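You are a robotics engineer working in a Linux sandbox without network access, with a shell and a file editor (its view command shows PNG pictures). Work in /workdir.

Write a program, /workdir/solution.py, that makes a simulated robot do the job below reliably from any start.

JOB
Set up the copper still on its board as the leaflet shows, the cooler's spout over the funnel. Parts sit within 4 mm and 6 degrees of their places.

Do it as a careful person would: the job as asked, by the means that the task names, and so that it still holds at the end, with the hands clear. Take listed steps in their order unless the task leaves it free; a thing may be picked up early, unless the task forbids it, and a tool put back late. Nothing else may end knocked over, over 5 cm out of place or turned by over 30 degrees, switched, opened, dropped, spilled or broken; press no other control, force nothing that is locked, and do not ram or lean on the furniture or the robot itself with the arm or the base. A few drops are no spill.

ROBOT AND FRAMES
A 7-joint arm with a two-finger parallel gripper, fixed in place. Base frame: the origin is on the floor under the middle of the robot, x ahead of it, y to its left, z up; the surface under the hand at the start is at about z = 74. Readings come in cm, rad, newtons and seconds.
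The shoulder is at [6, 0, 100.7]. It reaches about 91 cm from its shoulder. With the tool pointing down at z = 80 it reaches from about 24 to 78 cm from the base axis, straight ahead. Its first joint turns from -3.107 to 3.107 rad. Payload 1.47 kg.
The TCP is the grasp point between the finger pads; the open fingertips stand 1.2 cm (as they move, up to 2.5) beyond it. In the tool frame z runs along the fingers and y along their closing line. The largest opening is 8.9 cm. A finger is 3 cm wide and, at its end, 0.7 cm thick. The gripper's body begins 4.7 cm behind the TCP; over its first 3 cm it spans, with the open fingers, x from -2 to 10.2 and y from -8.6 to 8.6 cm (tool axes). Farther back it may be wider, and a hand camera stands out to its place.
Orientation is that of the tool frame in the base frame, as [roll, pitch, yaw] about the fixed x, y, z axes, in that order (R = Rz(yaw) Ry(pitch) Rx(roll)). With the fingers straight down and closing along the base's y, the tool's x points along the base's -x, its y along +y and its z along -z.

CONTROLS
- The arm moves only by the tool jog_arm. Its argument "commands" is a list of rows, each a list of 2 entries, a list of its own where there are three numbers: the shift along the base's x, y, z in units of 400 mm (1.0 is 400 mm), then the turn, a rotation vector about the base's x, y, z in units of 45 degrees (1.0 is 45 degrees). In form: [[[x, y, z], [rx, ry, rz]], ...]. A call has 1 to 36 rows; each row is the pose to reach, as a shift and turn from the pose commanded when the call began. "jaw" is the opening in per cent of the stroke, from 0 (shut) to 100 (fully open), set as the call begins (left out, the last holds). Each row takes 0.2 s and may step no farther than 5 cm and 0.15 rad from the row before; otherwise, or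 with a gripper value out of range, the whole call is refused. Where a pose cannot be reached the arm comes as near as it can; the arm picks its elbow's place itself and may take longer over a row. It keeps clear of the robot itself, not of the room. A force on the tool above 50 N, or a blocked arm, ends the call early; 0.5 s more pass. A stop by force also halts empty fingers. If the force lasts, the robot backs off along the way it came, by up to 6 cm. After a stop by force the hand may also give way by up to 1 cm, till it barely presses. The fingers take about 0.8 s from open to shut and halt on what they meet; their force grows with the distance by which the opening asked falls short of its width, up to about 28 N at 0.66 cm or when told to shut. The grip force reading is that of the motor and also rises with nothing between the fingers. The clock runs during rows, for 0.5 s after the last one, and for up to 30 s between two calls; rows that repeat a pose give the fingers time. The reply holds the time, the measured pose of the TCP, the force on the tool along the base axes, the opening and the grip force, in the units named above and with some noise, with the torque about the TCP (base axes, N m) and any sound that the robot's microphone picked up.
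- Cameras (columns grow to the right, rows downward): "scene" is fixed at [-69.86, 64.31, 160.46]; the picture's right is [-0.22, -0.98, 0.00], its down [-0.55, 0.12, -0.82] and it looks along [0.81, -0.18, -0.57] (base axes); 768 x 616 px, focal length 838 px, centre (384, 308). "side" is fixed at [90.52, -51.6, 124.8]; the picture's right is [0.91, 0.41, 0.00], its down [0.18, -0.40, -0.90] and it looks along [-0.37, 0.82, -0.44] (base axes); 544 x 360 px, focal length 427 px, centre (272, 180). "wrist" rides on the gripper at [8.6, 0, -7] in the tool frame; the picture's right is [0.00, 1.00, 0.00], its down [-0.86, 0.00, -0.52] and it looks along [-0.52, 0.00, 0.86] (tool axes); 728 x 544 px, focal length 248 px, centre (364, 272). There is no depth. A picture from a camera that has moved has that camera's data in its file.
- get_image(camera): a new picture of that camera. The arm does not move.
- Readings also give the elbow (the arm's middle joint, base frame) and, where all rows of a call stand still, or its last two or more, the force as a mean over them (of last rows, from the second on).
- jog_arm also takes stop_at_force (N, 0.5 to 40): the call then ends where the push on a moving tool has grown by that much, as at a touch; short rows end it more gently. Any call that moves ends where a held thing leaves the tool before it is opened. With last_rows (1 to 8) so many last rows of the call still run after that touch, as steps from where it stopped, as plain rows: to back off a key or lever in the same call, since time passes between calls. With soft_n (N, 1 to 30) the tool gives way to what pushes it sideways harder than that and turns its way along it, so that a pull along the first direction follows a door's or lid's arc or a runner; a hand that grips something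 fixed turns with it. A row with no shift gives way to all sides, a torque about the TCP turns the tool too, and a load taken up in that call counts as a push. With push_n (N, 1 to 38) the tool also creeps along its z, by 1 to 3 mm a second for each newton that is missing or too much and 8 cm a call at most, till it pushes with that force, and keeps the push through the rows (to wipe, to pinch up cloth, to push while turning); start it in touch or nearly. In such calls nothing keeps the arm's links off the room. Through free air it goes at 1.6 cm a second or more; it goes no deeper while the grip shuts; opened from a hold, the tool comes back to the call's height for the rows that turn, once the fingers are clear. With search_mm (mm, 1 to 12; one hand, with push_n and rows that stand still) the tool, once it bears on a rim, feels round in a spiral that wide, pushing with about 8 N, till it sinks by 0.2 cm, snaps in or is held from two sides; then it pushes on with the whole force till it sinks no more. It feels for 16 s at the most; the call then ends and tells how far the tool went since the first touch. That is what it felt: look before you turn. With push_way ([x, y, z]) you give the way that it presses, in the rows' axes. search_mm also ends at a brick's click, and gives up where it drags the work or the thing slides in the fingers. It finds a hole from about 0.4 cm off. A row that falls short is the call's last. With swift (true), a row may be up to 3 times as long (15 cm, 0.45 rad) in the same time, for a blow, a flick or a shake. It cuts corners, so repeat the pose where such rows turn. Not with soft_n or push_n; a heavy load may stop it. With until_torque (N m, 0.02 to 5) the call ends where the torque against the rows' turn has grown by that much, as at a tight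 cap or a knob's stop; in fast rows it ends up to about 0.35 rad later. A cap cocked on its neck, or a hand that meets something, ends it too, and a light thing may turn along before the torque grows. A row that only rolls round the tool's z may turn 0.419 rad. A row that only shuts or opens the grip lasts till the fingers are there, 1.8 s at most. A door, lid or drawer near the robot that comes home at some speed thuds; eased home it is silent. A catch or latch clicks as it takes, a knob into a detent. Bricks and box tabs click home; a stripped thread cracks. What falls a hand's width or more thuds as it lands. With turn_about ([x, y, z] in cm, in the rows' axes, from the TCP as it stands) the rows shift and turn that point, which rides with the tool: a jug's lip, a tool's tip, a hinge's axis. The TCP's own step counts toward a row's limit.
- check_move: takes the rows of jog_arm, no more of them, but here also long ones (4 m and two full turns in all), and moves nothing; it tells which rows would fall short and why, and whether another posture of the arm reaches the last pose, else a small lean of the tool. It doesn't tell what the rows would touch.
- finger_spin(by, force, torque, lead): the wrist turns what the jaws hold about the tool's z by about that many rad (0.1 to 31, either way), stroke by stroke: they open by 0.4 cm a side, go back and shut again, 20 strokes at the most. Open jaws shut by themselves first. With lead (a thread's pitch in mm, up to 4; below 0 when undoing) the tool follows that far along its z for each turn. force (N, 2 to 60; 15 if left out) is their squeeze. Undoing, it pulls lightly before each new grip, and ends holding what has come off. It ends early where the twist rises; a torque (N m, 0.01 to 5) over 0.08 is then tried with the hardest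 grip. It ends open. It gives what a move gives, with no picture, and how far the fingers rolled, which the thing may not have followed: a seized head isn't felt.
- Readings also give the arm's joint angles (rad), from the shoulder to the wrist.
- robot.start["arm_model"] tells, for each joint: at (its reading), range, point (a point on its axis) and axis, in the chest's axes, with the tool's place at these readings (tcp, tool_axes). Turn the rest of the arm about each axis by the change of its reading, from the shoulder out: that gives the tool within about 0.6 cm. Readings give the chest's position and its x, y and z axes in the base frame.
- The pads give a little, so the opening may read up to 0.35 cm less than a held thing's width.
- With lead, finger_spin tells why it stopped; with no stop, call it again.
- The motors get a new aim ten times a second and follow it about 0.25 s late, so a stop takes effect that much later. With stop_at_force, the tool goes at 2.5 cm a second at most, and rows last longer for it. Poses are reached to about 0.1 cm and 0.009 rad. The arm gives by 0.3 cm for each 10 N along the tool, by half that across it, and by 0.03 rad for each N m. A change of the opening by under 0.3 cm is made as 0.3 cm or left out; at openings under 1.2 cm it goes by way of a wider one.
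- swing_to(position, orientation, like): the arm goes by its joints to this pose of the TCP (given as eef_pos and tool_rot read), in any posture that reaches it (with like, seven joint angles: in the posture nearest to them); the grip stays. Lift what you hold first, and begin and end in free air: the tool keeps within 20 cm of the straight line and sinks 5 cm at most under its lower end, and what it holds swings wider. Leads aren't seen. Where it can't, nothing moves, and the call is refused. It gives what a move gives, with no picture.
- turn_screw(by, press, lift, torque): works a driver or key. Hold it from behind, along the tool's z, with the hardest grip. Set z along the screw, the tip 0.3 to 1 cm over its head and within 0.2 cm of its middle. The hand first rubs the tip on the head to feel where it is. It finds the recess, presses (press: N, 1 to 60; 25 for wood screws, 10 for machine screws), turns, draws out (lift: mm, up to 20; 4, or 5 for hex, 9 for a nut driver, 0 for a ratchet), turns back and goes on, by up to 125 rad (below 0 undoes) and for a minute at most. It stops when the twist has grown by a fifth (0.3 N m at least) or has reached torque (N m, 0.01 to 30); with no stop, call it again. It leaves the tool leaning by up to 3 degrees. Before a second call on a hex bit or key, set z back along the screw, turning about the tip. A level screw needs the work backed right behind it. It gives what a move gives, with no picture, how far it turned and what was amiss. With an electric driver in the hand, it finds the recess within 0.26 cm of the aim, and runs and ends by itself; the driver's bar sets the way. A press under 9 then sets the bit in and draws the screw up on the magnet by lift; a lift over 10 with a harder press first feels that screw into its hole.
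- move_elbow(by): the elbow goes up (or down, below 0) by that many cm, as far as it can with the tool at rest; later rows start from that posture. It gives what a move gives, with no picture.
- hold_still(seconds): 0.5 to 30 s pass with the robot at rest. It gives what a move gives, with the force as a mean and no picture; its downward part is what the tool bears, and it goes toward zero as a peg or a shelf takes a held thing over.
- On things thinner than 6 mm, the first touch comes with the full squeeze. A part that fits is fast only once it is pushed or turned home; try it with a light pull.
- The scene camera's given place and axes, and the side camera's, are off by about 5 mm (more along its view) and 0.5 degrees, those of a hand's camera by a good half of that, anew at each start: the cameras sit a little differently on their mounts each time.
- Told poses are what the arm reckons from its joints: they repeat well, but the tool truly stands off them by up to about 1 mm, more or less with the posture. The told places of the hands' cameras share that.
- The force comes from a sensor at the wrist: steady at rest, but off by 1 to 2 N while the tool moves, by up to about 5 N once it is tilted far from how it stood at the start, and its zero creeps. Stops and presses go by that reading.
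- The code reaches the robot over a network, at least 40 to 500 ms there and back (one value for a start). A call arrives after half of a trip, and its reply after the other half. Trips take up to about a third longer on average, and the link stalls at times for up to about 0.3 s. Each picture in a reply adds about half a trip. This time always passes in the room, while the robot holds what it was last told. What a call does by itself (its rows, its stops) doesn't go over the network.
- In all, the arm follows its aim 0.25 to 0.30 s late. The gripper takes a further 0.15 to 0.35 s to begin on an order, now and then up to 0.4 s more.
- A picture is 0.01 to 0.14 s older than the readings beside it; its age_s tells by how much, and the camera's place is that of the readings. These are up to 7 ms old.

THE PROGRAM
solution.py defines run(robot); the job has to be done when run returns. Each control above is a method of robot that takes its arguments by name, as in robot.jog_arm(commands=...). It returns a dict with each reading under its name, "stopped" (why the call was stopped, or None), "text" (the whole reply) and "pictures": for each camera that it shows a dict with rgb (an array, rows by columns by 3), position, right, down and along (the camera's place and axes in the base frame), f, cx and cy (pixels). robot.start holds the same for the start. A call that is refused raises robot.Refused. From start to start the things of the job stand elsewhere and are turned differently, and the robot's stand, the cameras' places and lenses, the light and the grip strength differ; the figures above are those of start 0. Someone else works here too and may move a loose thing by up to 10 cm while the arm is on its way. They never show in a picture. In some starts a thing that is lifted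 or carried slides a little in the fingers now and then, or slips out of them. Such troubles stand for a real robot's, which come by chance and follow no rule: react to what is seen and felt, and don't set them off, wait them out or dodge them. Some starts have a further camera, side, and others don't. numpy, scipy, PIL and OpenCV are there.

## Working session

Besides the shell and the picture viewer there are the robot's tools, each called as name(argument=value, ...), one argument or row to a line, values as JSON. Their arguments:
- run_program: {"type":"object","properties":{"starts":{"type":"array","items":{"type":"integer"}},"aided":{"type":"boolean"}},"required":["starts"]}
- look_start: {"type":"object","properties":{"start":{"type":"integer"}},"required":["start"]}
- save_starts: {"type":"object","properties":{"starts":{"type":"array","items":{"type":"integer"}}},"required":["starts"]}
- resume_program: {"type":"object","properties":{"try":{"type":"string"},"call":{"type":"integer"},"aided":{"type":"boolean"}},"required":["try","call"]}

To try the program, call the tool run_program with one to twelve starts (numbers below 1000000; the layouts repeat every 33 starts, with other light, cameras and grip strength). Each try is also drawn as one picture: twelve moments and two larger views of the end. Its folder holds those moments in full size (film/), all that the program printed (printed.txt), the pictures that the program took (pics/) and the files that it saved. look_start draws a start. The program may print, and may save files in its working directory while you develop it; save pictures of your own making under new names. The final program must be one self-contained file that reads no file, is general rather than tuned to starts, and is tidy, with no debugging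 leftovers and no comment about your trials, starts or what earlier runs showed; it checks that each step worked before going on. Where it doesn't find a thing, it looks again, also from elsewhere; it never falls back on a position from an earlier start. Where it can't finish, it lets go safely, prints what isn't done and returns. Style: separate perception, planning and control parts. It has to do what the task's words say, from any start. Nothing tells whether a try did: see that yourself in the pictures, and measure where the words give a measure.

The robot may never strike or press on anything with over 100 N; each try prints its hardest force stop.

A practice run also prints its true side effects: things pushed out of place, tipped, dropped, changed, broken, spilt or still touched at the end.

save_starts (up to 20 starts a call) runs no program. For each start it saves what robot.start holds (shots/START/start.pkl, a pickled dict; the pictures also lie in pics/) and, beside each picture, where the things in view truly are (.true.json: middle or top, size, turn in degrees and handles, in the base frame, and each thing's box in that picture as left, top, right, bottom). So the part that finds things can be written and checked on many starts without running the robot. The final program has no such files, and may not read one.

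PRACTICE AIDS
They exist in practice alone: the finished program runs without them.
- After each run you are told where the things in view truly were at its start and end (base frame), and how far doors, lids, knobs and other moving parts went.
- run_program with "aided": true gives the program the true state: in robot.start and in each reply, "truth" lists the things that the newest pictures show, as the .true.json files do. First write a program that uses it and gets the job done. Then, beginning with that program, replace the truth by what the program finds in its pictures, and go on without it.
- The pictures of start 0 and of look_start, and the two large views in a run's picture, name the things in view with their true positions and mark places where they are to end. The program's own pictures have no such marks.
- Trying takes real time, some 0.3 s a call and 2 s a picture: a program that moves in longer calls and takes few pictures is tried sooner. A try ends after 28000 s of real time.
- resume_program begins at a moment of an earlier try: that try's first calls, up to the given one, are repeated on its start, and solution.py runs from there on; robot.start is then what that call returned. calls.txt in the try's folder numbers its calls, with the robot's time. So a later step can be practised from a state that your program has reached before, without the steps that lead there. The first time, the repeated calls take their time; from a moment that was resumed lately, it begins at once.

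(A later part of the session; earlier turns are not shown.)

run_program(
  starts=[34,45,50,57,60,59,37,56,58,63,65,51],
  aided=true,
)

```text
start 34: the program ran to its end; ended at 34 s after 20 calls; force stops 0; side effects: none; picture: runs/007_start34/film.png
truly, at the start (base frame, cm): still board middle [60.0, -20.5, 75.1], turned -97.0 degrees; spirit burner middle [43.9, -10.1, 76.1], turned 77.0 degrees; wick holder middle [37.7, -15.8, 75.1], turned -50.0 degrees; iron stand middle [59.7, 12.1, 77.9], turned 5.0 degrees; clay heat dish middle [41.8, 20.5, 75.0], turned -101.0 degrees; still pot middle [39.9, 2.0, 78.2], turned 22.0 degrees; herb column middle [41.4, -17.8, 76.9], turned -87.0 degrees; lavender basket middle [46.0, -29.4, 77.0], turned -91.0 degrees; onion helmet middle [43.9, -37.4, 77.7], turned 173.0 degrees; collecting flask middle [35.4, -45.3, 76.8], turned -1.0 degrees; enamel funnel middle [35.2, -31.0, 75.9], turned 92.0 degrees; cooler pedestal middle [65.1, -57.5, 78.6], turned 73.0 degrees; cooler bucket middle [47.1, -55.1, 78.3], turned -96.0 degrees; cooling coil middle [35.4, -54.2, 79.8], turned -178.0 degrees; swan neck pipe middle [47.2, -66.0, 80.1], turned 180.0 degrees; dial thermometer middle [35.2, -37.3, 75.7], turned 104.0 degrees
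truly, at the end (base frame, cm): still board middle [60.0, -20.5, 75.1], turned -97.0 degrees; spirit burner middle [43.9, -10.1, 76.1], turned 77.0 degrees; wick holder middle [37.7, -15.8, 75.1], turned -50.0 degrees; iron stand middle [59.7, 12.1, 77.9], turned 5.0 degrees; clay heat dish middle [41.8, 20.5, 75.0], turned -101.0 degrees; still pot middle [39.9, 2.0, 78.2], turned 22.0 degrees; herb column middle [41.4, -17.8, 76.9], turned -87.0 degrees; lavender basket middle [46.0, -29.4, 77.0], turned -91.0 degrees; onion helmet middle [43.9, -37.4, 77.7], turned 173.0 degrees; collecting flask middle [35.4, -45.3, 76.8], turned -1.0 degrees; enamel funnel middle [35.2, -31.0, 75.9], turned 92.0 degrees; cooler pedestal middle [65.1, -57.5, 78.6], turned 73.0 degrees; cooler bucket middle [47.1, -55.1, 78.3], turned -96.0 degrees; cooling coil middle [35.4, -54.2, 79.8], turned -178.0 degrees; swan neck pipe middle [47.2, -66.0, 80.1], turned 180.0 degrees; dial thermometer middle [35.2, -37.3, 75.7], turned 104.0 degrees
swing [-0.83 -0.35  0.    2.31  0.    0.68 -0.  ] [-0.805 -0.347 -0.026  2.313 -0.019  0.679  0.014] [ 0.01 -0.01 -0.03]

start 45: the program ran to its end; ended at 35 s after 21 calls; force stops 0; side effects: none; picture: runs/007_start45/film.png
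truly, at the start (base frame, cm): still board middle [64.0, 37.1, 75.1], turned -45.0 degrees; spirit burner middle [42.7, 39.7, 76.1], turned -45.0 degrees; wick holder middle [44.5, 30.6, 75.1], turned 135.0 degrees; iron stand middle [49.6, 68.3, 77.9], turned -136.0 degrees; clay heat dish middle [20.7, 56.9, 75.0], turned 51.0 degrees; still pot middle [27.8, 40.5, 78.2], turned -139.0 degrees; herb column middle [47.9, 34.3, 76.9], turned 46.0 degrees; lavender basket middle [55.3, 26.6, 77.0], turned -70.0 degrees; onion helmet middle [64.4, 16.5, 77.7], turned -42.0 degrees; collecting flask middle [56.8, 9.8, 76.8], turned -120.0 degrees; enamel funnel middle [48.1, 14.6, 75.9], turned 43.0 degrees; cooler pedestal middle [89.6, 21.0, 78.6], turned 55.0 degrees; cooler bucket middle [78.0, 8.7, 78.3], turned -30.0 degrees; cooling coil middle [69.0, -0.7, 79.8], turned 58.0 degrees; swan neck pipe middle [87.2, 0.9, 80.1], turned -135.0 degrees; dial thermometer middle [46.5, 56.1, 75.7], turned -42.0 degrees
truly, at the end (base frame, cm): still board middle [64.0, 37.1, 75.1], turned -45.0 degrees; spirit burner middle [42.7, 39.7, 76.1], turned -45.0 degrees; wick holder middle [44.5, 30.6, 75.1], turned 135.0 degrees; iron stand middle [49.6, 68.3, 77.9], turned -136.0 degrees; clay heat dish middle [20.7, 56.9, 75.0], turned 51.0 degrees; still pot middle [27.8, 40.5, 78.2], turned -139.0 degrees; herb column middle [47.9, 34.3, 76.9], turned 46.0 degrees; lavender basket middle [55.3, 26.6, 77.0], turned -70.0 degrees; onion helmet middle [64.4, 16.5, 77.7], turned -42.0 degrees; collecting flask middle [56.8, 9.8, 76.8], turned -120.0 degrees; enamel funnel middle [48.1, 14.6, 75.9], turned 43.0 degrees; cooler pedestal middle [89.6, 21.0, 78.6],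 turned 55.0 degrees; cooler bucket middle [78.0, 8.7, 78.3], turned -30.0 degrees; cooling coil middle [69.0, -0.7, 79.8], turned 58.0 degrees; swan neck pipe middle [87.2, 0.9, 80.1], turned -135.0 degrees; dial thermometer middle [46.5, 56.1, 75.7], turned -42.0 degrees
swing [ 0.73 -0.35  0.    2.31  0.    0.68  0.  ] [ 0.695 -0.353  0.037  2.316  0.023  0.675 -0.019] [-0.06 -0.04  0.05]

start 50: the program ran to its end; ended at 38 s after 20 calls; force stops 0; side effects: none; picture: runs/007_start50/film.png
truly, at the start (base frame, cm): still board middle [53.2, -20.9, 75.1], turned -93.0 degrees; spirit burner middle [35.3, -6.4, 76.1], turned -106.0 degrees; wick holder middle [35.3, -20.4, 75.7], turned -62.0 degrees; iron stand middle [61.6, 11.2, 77.9], turned -142.0 degrees; clay heat dish middle [42.7, 29.3, 75.0], turned -126.0 degrees; still pot middle [39.2, 10.7, 78.2], turned -12.0 degrees; herb column middle [37.0, -14.2, 76.9], turned -95.0 degrees; lavender basket middle [39.1, -27.2, 77.0], turned -88.0 degrees; onion helmet middle [37.6, -37.1, 77.7], turned 101.0 degrees; collecting flask middle [28.0, -39.0, 76.8], turned -94.0 degrees; enamel funnel middle [25.9, -2.9, 75.4], turned -176.0 degrees; cooler pedestal middle [57.3, -49.3, 78.6], turned -37.0 degrees; cooler bucket middle [39.6, -51.8, 78.3], turned 173.0 degrees; cooling coil middle [42.5, -74.1, 79.8], turned 41.0 degrees; swan neck pipe middle [42.2, -61.0, 80.1], turned 180.0 degrees; dial thermometer middle [29.0, -27.0, 75.7], turned -89.0 degrees
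truly, at the end (base frame, cm): still board middle [53.2, -20.9, 75.1], turned -93.0 degrees; spirit burner middle [35.3, -6.4, 76.1], turned -106.0 degrees; wick holder middle [35.3, -20.4, 75.7], turned -62.0 degrees; iron stand middle [61.6, 11.2, 77.9], turned -142.0 degrees; clay heat dish middle [42.7, 29.3, 75.0], turned -126.0 degrees; still pot middle [39.2, 10.7, 78.2], turned -12.0 degrees; herb column middle [37.0, -14.2, 76.9], turned -95.0 degrees; lavender basket middle [39.1, -27.2, 77.0], turned -88.0 degrees; onion helmet middle [37.6, -37.1, 77.7], turned 101.0 degrees; collecting flask middle [28.0, -39.0, 76.8], turned -94.0 degrees; enamel funnel middle [25.9, -2.9, 75.4], turned -176.0 degrees; cooler pedestal middle [57.3, -49.3, 78.6], turned -37.0 degrees; cooler bucket middle [39.6, -51.8, 78.3], turned 173.0 degrees; cooling coil middle [42.5, -74.1, 79.8], turned 41.0 degrees; swan neck pipe middle [42.2, -61.0, 80.1], turned 180.0 degrees; dial thermometer middle [29.0, -27.0, 75.7], turned -89.0 degrees
swing [-1.01 -0.35  0.    2.31 -0.    0.68  0.  ] [-0.997 -0.351 -0.01   2.316 -0.003  0.675  0.003] [-0.03  0.01 -0.01]

start 57: the program ran to its end; ended at 32 s after 20 calls; force stops 0; side effects: none; picture: runs/007_start57/film.png
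truly, at the start (base frame, cm): still board middle [57.3, -14.2, 75.1], turned -92.0 degrees; spirit burner middle [41.8, 1.8, 76.1], turned -67.0 degrees; wick holder middle [32.3, -0.3, 75.7], turned -73.0 degrees; iron stand middle [71.1, 16.6, 77.9], turned -142.0 degrees; clay heat dish middle [51.6, 31.5, 75.0], turned -177.0 degrees; still pot middle [35.8, 14.6, 78.2], turned -71.0 degrees; herb column middle [43.5, -11.3, 76.9], turned 53.0 degrees; lavender basket middle [31.7, -40.6, 77.0], turned -65.0 degrees; onion helmet middle [31.6, -29.9, 77.7], turned 104.0 degrees; collecting flask middle [42.9, -24.5, 76.8], turned -15.0 degrees; enamel funnel middle [32.8, -19.7, 75.4], turned -138.0 degrees; cooler pedestal middle [62.3, -43.9, 78.6], turned -49.0 degrees; cooler bucket middle [45.4, -43.9, 78.3], turned -158.0 degrees; cooling coil middle [39.7, -64.5, 79.8], turned 70.0 degrees; swan neck pipe middle [47.2, -56.0, 80.1], turned 180.0 degrees; dial thermometer middle [50.0, 10.6, 75.7], turned 108.0 degrees
truly, at the end (base frame, cm): still board middle [57.3, -14.2, 75.1], turned -92.0 degrees; spirit burner middle [41.8, 1.8, 76.1], turned -67.0 degrees; wick holder middle [32.3, -0.3, 75.7], turned -73.0 degrees; iron stand middle [71.1, 16.6, 77.9], turned -142.0 degrees; clay heat dish middle [51.6, 31.5, 75.0], turned -177.0 degrees; still pot middle [35.8, 14.6, 78.2], turned -71.0 degrees; herb column middle [43.5, -11.3, 76.9], turned 53.0 degrees; lavender basket middle [31.7, -40.6, 77.0], turned -65.0 degrees; onion helmet middle [31.6, -29.9, 77.7], turned 104.0 degrees; collecting flask middle [42.9, -24.5, 76.8], turned -15.0 degrees; enamel funnel middle [32.8, -19.7, 75.4], turned -138.0 degrees; cooler pedestal middle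 [62.3, -43.9, 78.6], turned -49.0 degrees; cooler bucket middle [45.4, -43.9, 78.3], turned -158.0 degrees; cooling coil middle [39.7, -64.5, 79.8], turned 70.0 degrees; swan neck pipe middle [47.2, -56.0, 80.1], turned 180.0 degrees; dial thermometer middle [50.0, 10.6, 75.7], turned 108.0 degrees
swing [-0.97 -0.35  0.    2.31  0.    0.68 -0.  ] [-9.760e-01 -3.510e-01  2.000e-03  2.316e+00  0.000e+00  6.750e-01
 -3.000e-03] [-0.02  0.03 -0.05]

start 60: the program ran to its end; ended at 36 s after 20 calls; force stops 0; side effects: none; picture: runs/007_start60/film.png
truly, at the start (base frame, cm): still board middle [53.4, 33.6, 75.1], turned -45.0 degrees; spirit burner middle [40.8, 27.1, 76.1], turned 48.0 degrees; wick holder middle [25.8, 29.8, 75.7], turned 5.0 degrees; iron stand middle [31.7, 68.1, 77.9], turned -141.0 degrees; clay heat dish middle [11.0, 62.3, 75.0], turned -69.0 degrees; still pot middle [17.9, 40.5, 78.2], turned -56.0 degrees; herb column middle [30.2, 53.1, 76.9], turned 153.0 degrees; lavender basket middle [46.2, 21.9, 77.0], turned -38.0 degrees; onion helmet middle [51.9, 12.1, 77.7], turned 53.0 degrees; collecting flask middle [50.3, 1.0, 76.8], turned 21.0 degrees; enamel funnel middle [41.1, 13.4, 75.4], turned 6.0 degrees; cooler pedestal middle [79.2, 19.6, 78.6], turned -84.0 degrees; cooler bucket middle [70.1, 7.8, 78.3], turned -56.0 degrees; cooling coil middle [60.4, -3.0, 79.8], turned 108.0 degrees; swan neck pipe middle [76.5, -2.7, 80.1], turned -135.0 degrees; dial thermometer middle [32.5, 17.0, 75.7], turned 149.0 degrees
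truly, at the end (base frame, cm): still board middle [53.4, 33.6, 75.1], turned -45.0 degrees; spirit burner middle [40.8, 27.1, 76.1], turned 48.0 degrees; wick holder middle [25.8, 29.8, 75.7], turned 5.0 degrees; iron stand middle [31.7, 68.1, 77.9], turned -141.0 degrees; clay heat dish middle [11.0, 62.3, 75.0], turned -69.0 degrees; still pot middle [17.9, 40.5, 78.2], turned -56.0 degrees; herb column middle [30.2, 53.1, 76.9], turned 153.0 degrees; lavender basket middle [46.2, 21.9, 77.0], turned -38.0 degrees; onion helmet middle [51.9, 12.1, 77.7], turned 53.0 degrees; collecting flask middle [50.3, 1.0, 76.8], turned 21.0 degrees; enamel funnel middle [41.1, 13.4, 75.4], turned 6.0 degrees; cooler pedestal middle [79.2, 19.6, 78.6], turned -84.0 degrees; cooler bucket middle [70.1, 7.8, 78.3], turned -56.0 degrees; cooling coil middle [60.4, -3.0, 79.8], turned 108.0 degrees; swan neck pipe middle [76.5, -2.7, 80.1], turned -135.0 degrees; dial thermometer middle [32.5, 17.0, 75.7], turned 149.0 degrees
swing [ 1.41 -0.35  0.    2.31 -0.    0.68  0.  ] [ 1.37  -0.347  0.035  2.313  0.016  0.681 -0.007] [ 0.02 -0.02 -0.03]

start 59: the program ran to its end; ended at 44 s after 21 calls; force stops 0; side effects: none; picture: runs/007_start59/film.png
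truly, at the start (base frame, cm): still board middle [58.4, -28.0, 75.1], turned -93.0 degrees; spirit burner middle [44.4, 1.4, 76.1], turned 3.0 degrees; wick holder middle [29.8, -18.2, 75.8], turned 27.0 degrees; iron stand middle [61.4, 6.4, 77.9], turned 37.0 degrees; clay heat dish middle [38.9, 20.4, 75.0], turned -175.0 degrees; still pot middle [37.1, -8.9, 78.2], turned -90.0 degrees; herb column middle [44.1, -24.3, 76.9], turned -173.0 degrees; lavender basket middle [44.9, -36.2, 77.0], turned -95.0 degrees; onion helmet middle [42.8, -45.3, 77.7], turned 80.0 degrees; collecting flask middle [30.5, -44.9, 76.8], turned -9.0 degrees; enamel funnel middle [34.6, -37.9, 75.9], turned -5.0 degrees; cooler pedestal middle [66.0, -62.6, 78.6], turned 0.0 degrees; cooler bucket middle [48.7, -59.5, 78.3], turned -97.0 degrees; cooling coil middle [34.3, -57.1, 79.8], turned 126.0 degrees; swan neck pipe middle [47.2, -71.0, 80.1], turned 180.0 degrees; dial thermometer middle [36.9, -25.3, 75.7], turned -145.0 degrees
truly, at the end (base frame, cm): still board middle [58.4, -28.0, 75.1], turned -93.0 degrees; spirit burner middle [44.4, 1.4, 76.1], turned 3.0 degrees; wick holder middle [29.8, -18.2, 75.8], turned 27.0 degrees; iron stand middle [61.4, 6.4, 77.9], turned 37.0 degrees; clay heat dish middle [38.9, 20.4, 75.0], turned -175.0 degrees; still pot middle [37.1, -8.9, 78.2], turned -90.0 degrees; herb column middle [44.1, -24.3, 76.9], turned -173.0 degrees; lavender basket middle [44.9, -36.2, 77.0], turned -95.0 degrees; onion helmet middle [42.8, -45.3, 77.7], turned 80.0 degrees; collecting flask middle [30.5, -44.9, 76.8], turned -9.0 degrees; enamel funnel middle [34.6, -37.9, 75.9], turned -5.0 degrees; cooler pedestal middle [66.0, -62.6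, 78.6], turned 0.0 degrees; cooler bucket middle [48.7, -59.5, 78.3], turned -97.0 degrees; cooling coil middle [34.3, -57.1, 79.8], turned 126.0 degrees; swan neck pipe middle [47.2, -71.0, 80.1], turned 180.0 degrees; dial thermometer middle [36.9, -25.3, 75.7], turned -145.0 degrees
swing [-0.1  -0.35  0.    2.31 -0.    0.68  0.  ] [-0.099 -0.347 -0.005  2.314  0.     0.677  0.   ] [-0.02 -0.03 -0.06]

start 37: the program ran to its end; ended at 40 s after 20 calls; force stops 0; side effects: none; picture: runs/007_start37/film.png
truly, at the start (base frame, cm): still board middle [67.4, 38.1, 75.1], turned 134.0 degrees; spirit burner middle [55.5, 12.2, 76.1], turned 146.0 degrees; wick holder middle [56.9, 24.4, 75.7], turned -149.0 degrees; iron stand middle [43.6, 58.0, 77.9], turned -74.0 degrees; clay heat dish middle [25.7, 54.5, 75.0], turned -43.0 degrees; still pot middle [22.8, 36.0, 78.2], turned 52.0 degrees; herb column middle [42.1, 35.3, 76.9], turned 175.0 degrees; lavender basket middle [49.3, 3.7, 77.0], turned 150.0 degrees; onion helmet middle [62.6, 18.3, 77.7], turned 136.0 degrees; collecting flask middle [45.6, 26.0, 76.8], turned 78.0 degrees; enamel funnel middle [41.5, 13.8, 75.9], turned 31.0 degrees; cooler pedestal middle [90.0, 16.5, 78.6], turned 129.0 degrees; cooler bucket middle [71.3, 10.0, 78.3], turned -131.0 degrees; cooling coil middle [62.3, -0.4, 79.8], turned -19.0 degrees; swan neck pipe middle [83.6, -2.7, 80.1], turned -135.0 degrees; dial thermometer middle [36.1, 42.3, 75.7], turned -150.0 degrees
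truly, at the end (base frame, cm): still board middle [67.4, 38.1, 75.1], turned 134.0 degrees; spirit burner middle [55.5, 12.2, 76.1], turned 146.0 degrees; wick holder middle [56.9, 24.4, 75.7], turned -149.0 degrees; iron stand middle [43.6, 58.0, 77.9], turned -74.0 degrees; clay heat dish middle [25.7, 54.5, 75.0], turned -43.0 degrees; still pot middle [22.8, 36.0, 78.2], turned 52.0 degrees; herb column middle [42.1, 35.3, 76.9], turned 175.0 degrees; lavender basket middle [49.3, 3.7, 77.0], turned 150.0 degrees; onion helmet middle [62.6, 18.3, 77.7], turned 136.0 degrees; collecting flask middle [45.6, 26.0, 76.8], turned 78.0 degrees; enamel funnel middle [41.5, 13.8, 75.9], turned 31.0 degrees; cooler pedestal middle [90.0, 16.5, 78.6], turned 129.0 degrees; cooler bucket middle [71.3, 10.0, 78.3], turned -131.0 degrees; cooling coil middle [62.3, -0.4, 79.8], turned -19.0 degrees; swan neck pipe middle [83.6, -2.7, 80.1], turned -135.0 degrees; dial thermometer middle [36.1, 42.3, 75.7], turned -150.0 degrees
swing [ 0.92 -0.35  0.    2.31 -0.    0.68  0.  ] [ 0.857 -0.349  0.058  2.311  0.033  0.681 -0.023] [-0.01  0.02  0.09]

start 56: the program ran to its end; ended at 38 s after 20 calls; force stops 0; side effects: none; picture: runs/007_start56/film.png
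truly, at the start (base frame, cm): still board middle [61.9, -8.9, 75.1], turned -12.0 degrees; spirit burner middle [35.7, -13.6, 76.1], turned -12.0 degrees; wick holder middle [24.9, 16.3, 75.7], turned -51.0 degrees; iron stand middle [56.5, 14.7, 77.9], turned 143.0 degrees; clay heat dish middle [35.6, 23.7, 75.0], turned -5.0 degrees; still pot middle [32.3, 7.2, 78.2], turned -90.0 degrees; herb column middle [30.7, -31.6, 76.9], turned 74.0 degrees; lavender basket middle [58.7, -29.0, 77.0], turned 124.0 degrees; onion helmet middle [42.9, -29.5, 77.7], turned 116.0 degrees; collecting flask middle [33.6, -23.1, 76.8], turned 90.0 degrees; enamel funnel middle [29.4, -5.2, 75.9], turned 73.0 degrees; cooler pedestal middle [57.7, -41.4, 78.6], turned 54.0 degrees; cooler bucket middle [40.8, -43.0, 78.3], turned -89.0 degrees; cooling coil middle [30.1, -53.1, 79.8], turned 164.0 degrees; swan neck pipe middle [42.2, -61.0, 80.1], turned 180.0 degrees; dial thermometer middle [26.3, -23.7, 75.7], turned -66.0 degrees
truly, at the end (base frame, cm): still board middle [61.9, -8.9, 75.1], turned -12.0 degrees; spirit burner middle [35.7, -13.6, 76.1], turned -12.0 degrees; wick holder middle [24.9, 16.3, 75.7], turned -51.0 degrees; iron stand middle [56.5, 14.7, 77.9], turned 143.0 degrees; clay heat dish middle [35.6, 23.7, 75.0], turned -5.0 degrees; still pot middle [32.3, 7.2, 78.2], turned -90.0 degrees; herb column middle [30.7, -31.6, 76.9], turned 74.0 degrees; lavender basket middle [58.7, -29.0, 77.0], turned 124.0 degrees; onion helmet middle [42.9, -29.5, 77.7], turned 116.0 degrees; collecting flask middle [33.6, -23.1, 76.8], turned 90.0 degrees; enamel funnel middle [29.4, -5.2, 75.9], turned 73.0 degrees; cooler pedestal middle [57.7, -41.4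, 78.6], turned 54.0 degrees; cooler bucket middle [40.8, -43.0, 78.3], turned -89.0 degrees; cooling coil middle [30.1, -53.1, 79.8], turned 164.0 degrees; swan neck pipe middle [42.2, -61.0, 80.1], turned 180.0 degrees; dial thermometer middle [26.3, -23.7, 75.7], turned -66.0 degrees
swing [-0.52 -0.35  0.    2.31  0.    0.68 -0.  ] [-0.506 -0.349 -0.016  2.314 -0.01   0.677  0.005] [0.02 0.   0.  ]

start 58: the program ran to its end; ended at 35 s after 20 calls; force stops 0; side effects: none; picture: runs/007_start58/film.png
truly, at the start (base frame, cm): still board middle [23.2, 56.3, 75.1], turned 1.0 degrees; spirit burner middle [-8.2, 58.5, 76.1], turned -68.0 degrees; wick holder middle [-1.4, 58.7, 75.7], turned 147.0 degrees; iron stand middle [-1.0, 71.8, 77.9], turned -89.0 degrees; clay heat dish middle [-22.0, 62.4, 75.0], turned 82.0 degrees; still pot middle [3.9, 36.3, 78.2], turned -17.0 degrees; herb column middle [20.9, 42.5, 76.9], turned 13.0 degrees; lavender basket middle [17.4, 69.2, 77.0], turned 152.0 degrees; onion helmet middle [43.6, 35.1, 77.7], turned -123.0 degrees; collecting flask middle [33.0, 34.3, 76.8], turned 37.0 degrees; enamel funnel middle [32.4, 41.7, 75.9], turned 89.0 degrees; cooler pedestal middle [52.1, 66.1, 78.6], turned -175.0 degrees; cooler bucket middle [53.9, 49.2, 78.3], turned 0.0 degrees; cooling coil middle [55.8, 36.0, 79.8], turned 73.0 degrees; swan neck pipe middle [66.0, 47.3, 80.1], turned -90.0 degrees; dial thermometer middle [24.7, 35.4, 75.7], turned -93.0 degrees
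truly, at the end (base frame, cm): still board middle [23.2, 56.3, 75.1], turned 1.0 degrees; spirit burner middle [-8.2, 58.5, 76.1], turned -68.0 degrees; wick holder middle [-1.4, 58.7, 75.7], turned 147.0 degrees; iron stand middle [-1.0, 71.8, 77.9], turned -89.0 degrees; clay heat dish middle [-22.0, 62.4, 75.0], turned 82.0 degrees; still pot middle [3.9, 36.3, 78.2], turned -17.0 degrees; herb column middle [20.9, 42.5, 76.9], turned 13.0 degrees; lavender basket middle [17.4, 69.2, 77.0], turned 152.0 degrees; onion helmet middle [43.6, 35.1, 77.7], turned -123.0 degrees; collecting flask middle [33.0, 34.3, 76.8], turned 37.0 degrees; enamel funnel middle [32.4, 41.7, 75.9], turned 89.0 degrees; cooler pedestal middle [52.1, 66.1, 78.6], turned -175.0 degrees; cooler bucket middle [53.9, 49.2, 78.3], turned 0.0 degrees; cooling coil middle [55.8, 36.0, 79.8], turned 73.0 degrees; swan neck pipe middle [66.0, 47.3, 80.1], turned -90.0 degrees; dial thermometer middle [24.7, 35.4, 75.7], turned -93.0 degrees
swing [ 1.92 -0.35  0.    2.31 -0.    0.68  0.  ] [ 1.864 -0.349  0.054  2.313  0.031  0.681 -0.019] [ 0.01 -0.02  0.05]

start 63: the program ran to its end; ended at 38 s after 20 calls; force stops 0; side effects: none; picture: runs/007_start63/film.png
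truly, at the start (base frame, cm): still board middle [61.9, 29.9, 75.1], turned 140.0 degrees; spirit burner middle [40.4, 28.2, 76.1], turned -125.0 degrees; wick holder middle [37.3, 34.7, 75.7], turned 141.0 degrees; iron stand middle [40.6, 53.6, 77.9], turned -149.0 degrees; clay heat dish middle [13.6, 44.8, 75.0], turned -129.0 degrees; still pot middle [26.1, 31.5, 78.2], turned -46.0 degrees; herb column middle [46.7, 20.5, 76.9], turned 88.0 degrees; lavender basket middle [46.1, 4.9, 77.0], turned -9.0 degrees; onion helmet middle [57.5, 13.4, 77.7], turned -44.0 degrees; collecting flask middle [61.0, 2.3, 76.8], turned -44.0 degrees; enamel funnel middle [52.6, -2.3, 75.9], turned 60.0 degrees; cooler pedestal middle [87.6, 6.9, 78.6], turned 0.0 degrees; cooler bucket middle [74.7, -1.7, 78.3], turned -44.0 degrees; cooling coil middle [92.3, -16.9, 79.8], turned -68.0 degrees; swan neck pipe middle [83.6, -9.7, 80.1], turned -135.0 degrees; dial thermometer middle [37.2, 21.9, 75.7], turned 53.0 degrees
truly, at the end (base frame, cm): still board middle [61.9, 29.9, 75.1], turned 140.0 degrees; spirit burner middle [40.4, 28.2, 76.1], turned -125.0 degrees; wick holder middle [37.3, 34.7, 75.7], turned 141.0 degrees; iron stand middle [40.6, 53.6, 77.9], turned -149.0 degrees; clay heat dish middle [13.6, 44.8, 75.0], turned -129.0 degrees; still pot middle [26.1, 31.5, 78.2], turned -46.0 degrees; herb column middle [46.7, 20.5, 76.9], turned 88.0 degrees; lavender basket middle [46.1, 4.9, 77.0], turned -9.0 degrees; onion helmet middle [57.5, 13.4, 77.7], turned -44.0 degrees; collecting flask middle [61.0, 2.3, 76.8], turned -44.0 degrees; enamel funnel middle [52.6, -2.3, 75.9], turned 60.0 degrees; cooler pedestal middle [87.6, 6.9, 78.6], turned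 0.0 degrees; cooler bucket middle [74.7, -1.7, 78.3], turned -44.0 degrees; cooling coil middle [92.3, -16.9, 79.8], turned -68.0 degrees; swan neck pipe middle [83.6, -9.7, 80.1], turned -135.0 degrees; dial thermometer middle [37.2, 21.9, 75.7], turned 53.0 degrees
swing [-0.42 -0.35  0.    2.31  0.    0.68 -0.  ] [-0.396 -0.351 -0.024  2.316 -0.012  0.675  0.01 ] [-0.02  0.03  0.05]

start 65: the program ran to its end; ended at 38 s after 20 calls; force stops 0; side effects: none; picture: runs/007_start65/film.png
truly, at the start (base frame, cm): still board middle [63.3, -34.8, 75.1], turned 88.0 degrees; spirit burner middle [35.9, -13.0, 76.1], turned -44.0 degrees; wick holder middle [48.5, -9.9, 75.7], turned 21.0 degrees; iron stand middle [63.7, 5.0, 77.9], turned -50.0 degrees; clay heat dish middle [39.4, 15.6, 75.0], turned -95.0 degrees; still pot middle [37.5, -1.7, 78.2], turned -89.0 degrees; herb column middle [37.8, -24.4, 76.9], turned -63.0 degrees; lavender basket middle [50.0, -30.9, 77.0], turned 139.0 degrees; onion helmet middle [31.6, -38.9, 77.7], turned -54.0 degrees; collecting flask middle [33.0, -51.2, 76.8], turned -102.0 degrees; enamel funnel middle [46.7, -42.9, 75.9], turned -75.0 degrees; cooler pedestal middle [65.7, -64.4, 78.6], turned 126.0 degrees; cooler bucket middle [45.4, -58.9, 78.3], turned -86.0 degrees; cooling coil middle [33.8, -60.6, 79.8], turned -176.0 degrees; swan neck pipe middle [47.2, -71.0, 80.1], turned 180.0 degrees; dial thermometer middle [49.3, -20.6, 75.7], turned 87.0 degrees
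truly, at the end (base frame, cm): still board middle [63.3, -34.8, 75.1], turned 88.0 degrees; spirit burner middle [35.9, -13.0, 76.1], turned -44.0 degrees; wick holder middle [48.5, -9.9, 75.7], turned 21.0 degrees; iron stand middle [63.7, 5.0, 77.9], turned -50.0 degrees; clay heat dish middle [39.4, 15.6, 75.0], turned -95.0 degrees; still pot middle [37.5, -1.7, 78.2], turned -89.0 degrees; herb column middle [37.8, -24.4, 76.9], turned -63.0 degrees; lavender basket middle [50.0, -30.9, 77.0], turned 139.0 degrees; onion helmet middle [31.6, -38.9, 77.7], turned -54.0 degrees; collecting flask middle [33.0, -51.2, 76.8], turned -102.0 degrees; enamel funnel middle [46.7, -42.9, 75.9], turned -75.0 degrees; cooler pedestal middle [65.7, -64.4, 78.6], turned 126.0 degrees; cooler bucket middle [45.4, -58.9, 78.3], turned -86.0 degrees; cooling coil middle [33.8, -60.6, 79.8], turned -176.0 degrees; swan neck pipe middle [47.2, -71.0, 80.1], turned 180.0 degrees; dial thermometer middle [49.3, -20.6, 75.7], turned 87.0 degrees
swing [-0.43 -0.35  0.    2.31 -0.    0.68  0.  ] [-0.4   -0.349 -0.024  2.316 -0.017  0.677  0.016] [ 0.01  0.05 -0.05]

start 51: the program ran to its end; ended at 37 s after 20 calls; force stops 0; side effects: none; picture: runs/007_start51/film.png
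truly, at the start (base frame, cm): still board middle [55.1, -32.1, 75.1], turned -94.0 degrees; spirit burner middle [39.7, -17.1, 76.1], turned 1.0 degrees; wick holder middle [49.8, 1.9, 75.7], turned -72.0 degrees; iron stand middle [68.0, -1.5, 77.9], turned -92.0 degrees; clay heat dish middle [55.3, 18.4, 75.0], turned -168.0 degrees; still pot middle [37.4, -4.3, 78.2], turned -86.0 degrees; herb column middle [39.9, -24.6, 76.9], turned -88.0 degrees; lavender basket middle [33.3, -63.2, 77.0], turned 102.0 degrees; onion helmet middle [39.9, -46.3, 77.7], turned -97.0 degrees; collecting flask middle [30.4, -45.0, 76.8], turned -114.0 degrees; enamel funnel middle [41.2, -35.0, 75.9], turned -173.0 degrees; cooler pedestal middle [58.2, -59.3, 78.6], turned 155.0 degrees; cooler bucket middle [45.3, -61.1, 78.3], turned -88.0 degrees; cooling coil middle [30.3, -72.8, 79.8], turned 112.0 degrees; swan neck pipe middle [47.2, -76.0, 80.1], turned 180.0 degrees; dial thermometer middle [32.7, -29.0, 76.1], turned -90.0 degrees
truly, at the end (base frame, cm): still board middle [55.1, -32.1, 75.1], turned -94.0 degrees; spirit burner middle [39.7, -17.1, 76.1], turned 1.0 degrees; wick holder middle [49.8, 1.9, 75.7], turned -72.0 degrees; iron stand middle [68.0, -1.5, 77.9], turned -92.0 degrees; clay heat dish middle [55.3, 18.4, 75.0], turned -168.0 degrees; still pot middle [37.4, -4.3, 78.2], turned -86.0 degrees; herb column middle [39.9, -24.6, 76.9], turned -88.0 degrees; lavender basket middle [33.3, -63.2, 77.0], turned 102.0 degrees; onion helmet middle [39.9, -46.3, 77.7], turned -97.0 degrees; collecting flask middle [30.4, -45.0, 76.8], turned -114.0 degrees; enamel funnel middle [41.2, -35.0, 75.9], turned -173.0 degrees; cooler pedestal middle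 [58.2, -59.3, 78.6], turned 155.0 degrees; cooler bucket middle [45.3, -61.1, 78.3], turned -88.0 degrees; cooling coil middle [30.3, -72.8, 79.8], turned 112.0 degrees; swan neck pipe middle [47.2, -76.0, 80.1], turned 180.0 degrees; dial thermometer middle [32.7, -29.0, 76.1], turned -90.0 degrees
swing [-1.14 -0.35  0.    2.31 -0.    0.68  0.  ] [-1.1   -0.347 -0.042  2.314 -0.023  0.675  0.012] [-0.   -0.02 -0.03]
```

```bash
cd /workdir && ls && wc -l src/* dev/*.py
```

```text
dev
pics
runs
shots
solution.py
src
start0
  295 src/a_head.py
   76 src/b_shapes.py
   25 src/c_hand.py
  200 src/d_see.py
   48 dev/cal0.py
   29 dev/cal8.py
   27 dev/crops.py
   75 dev/ex.py
   26 dev/g.py
   20 dev/ov.py
   72 dev/prof.py
   55 dev/smap.py
  948 total
```

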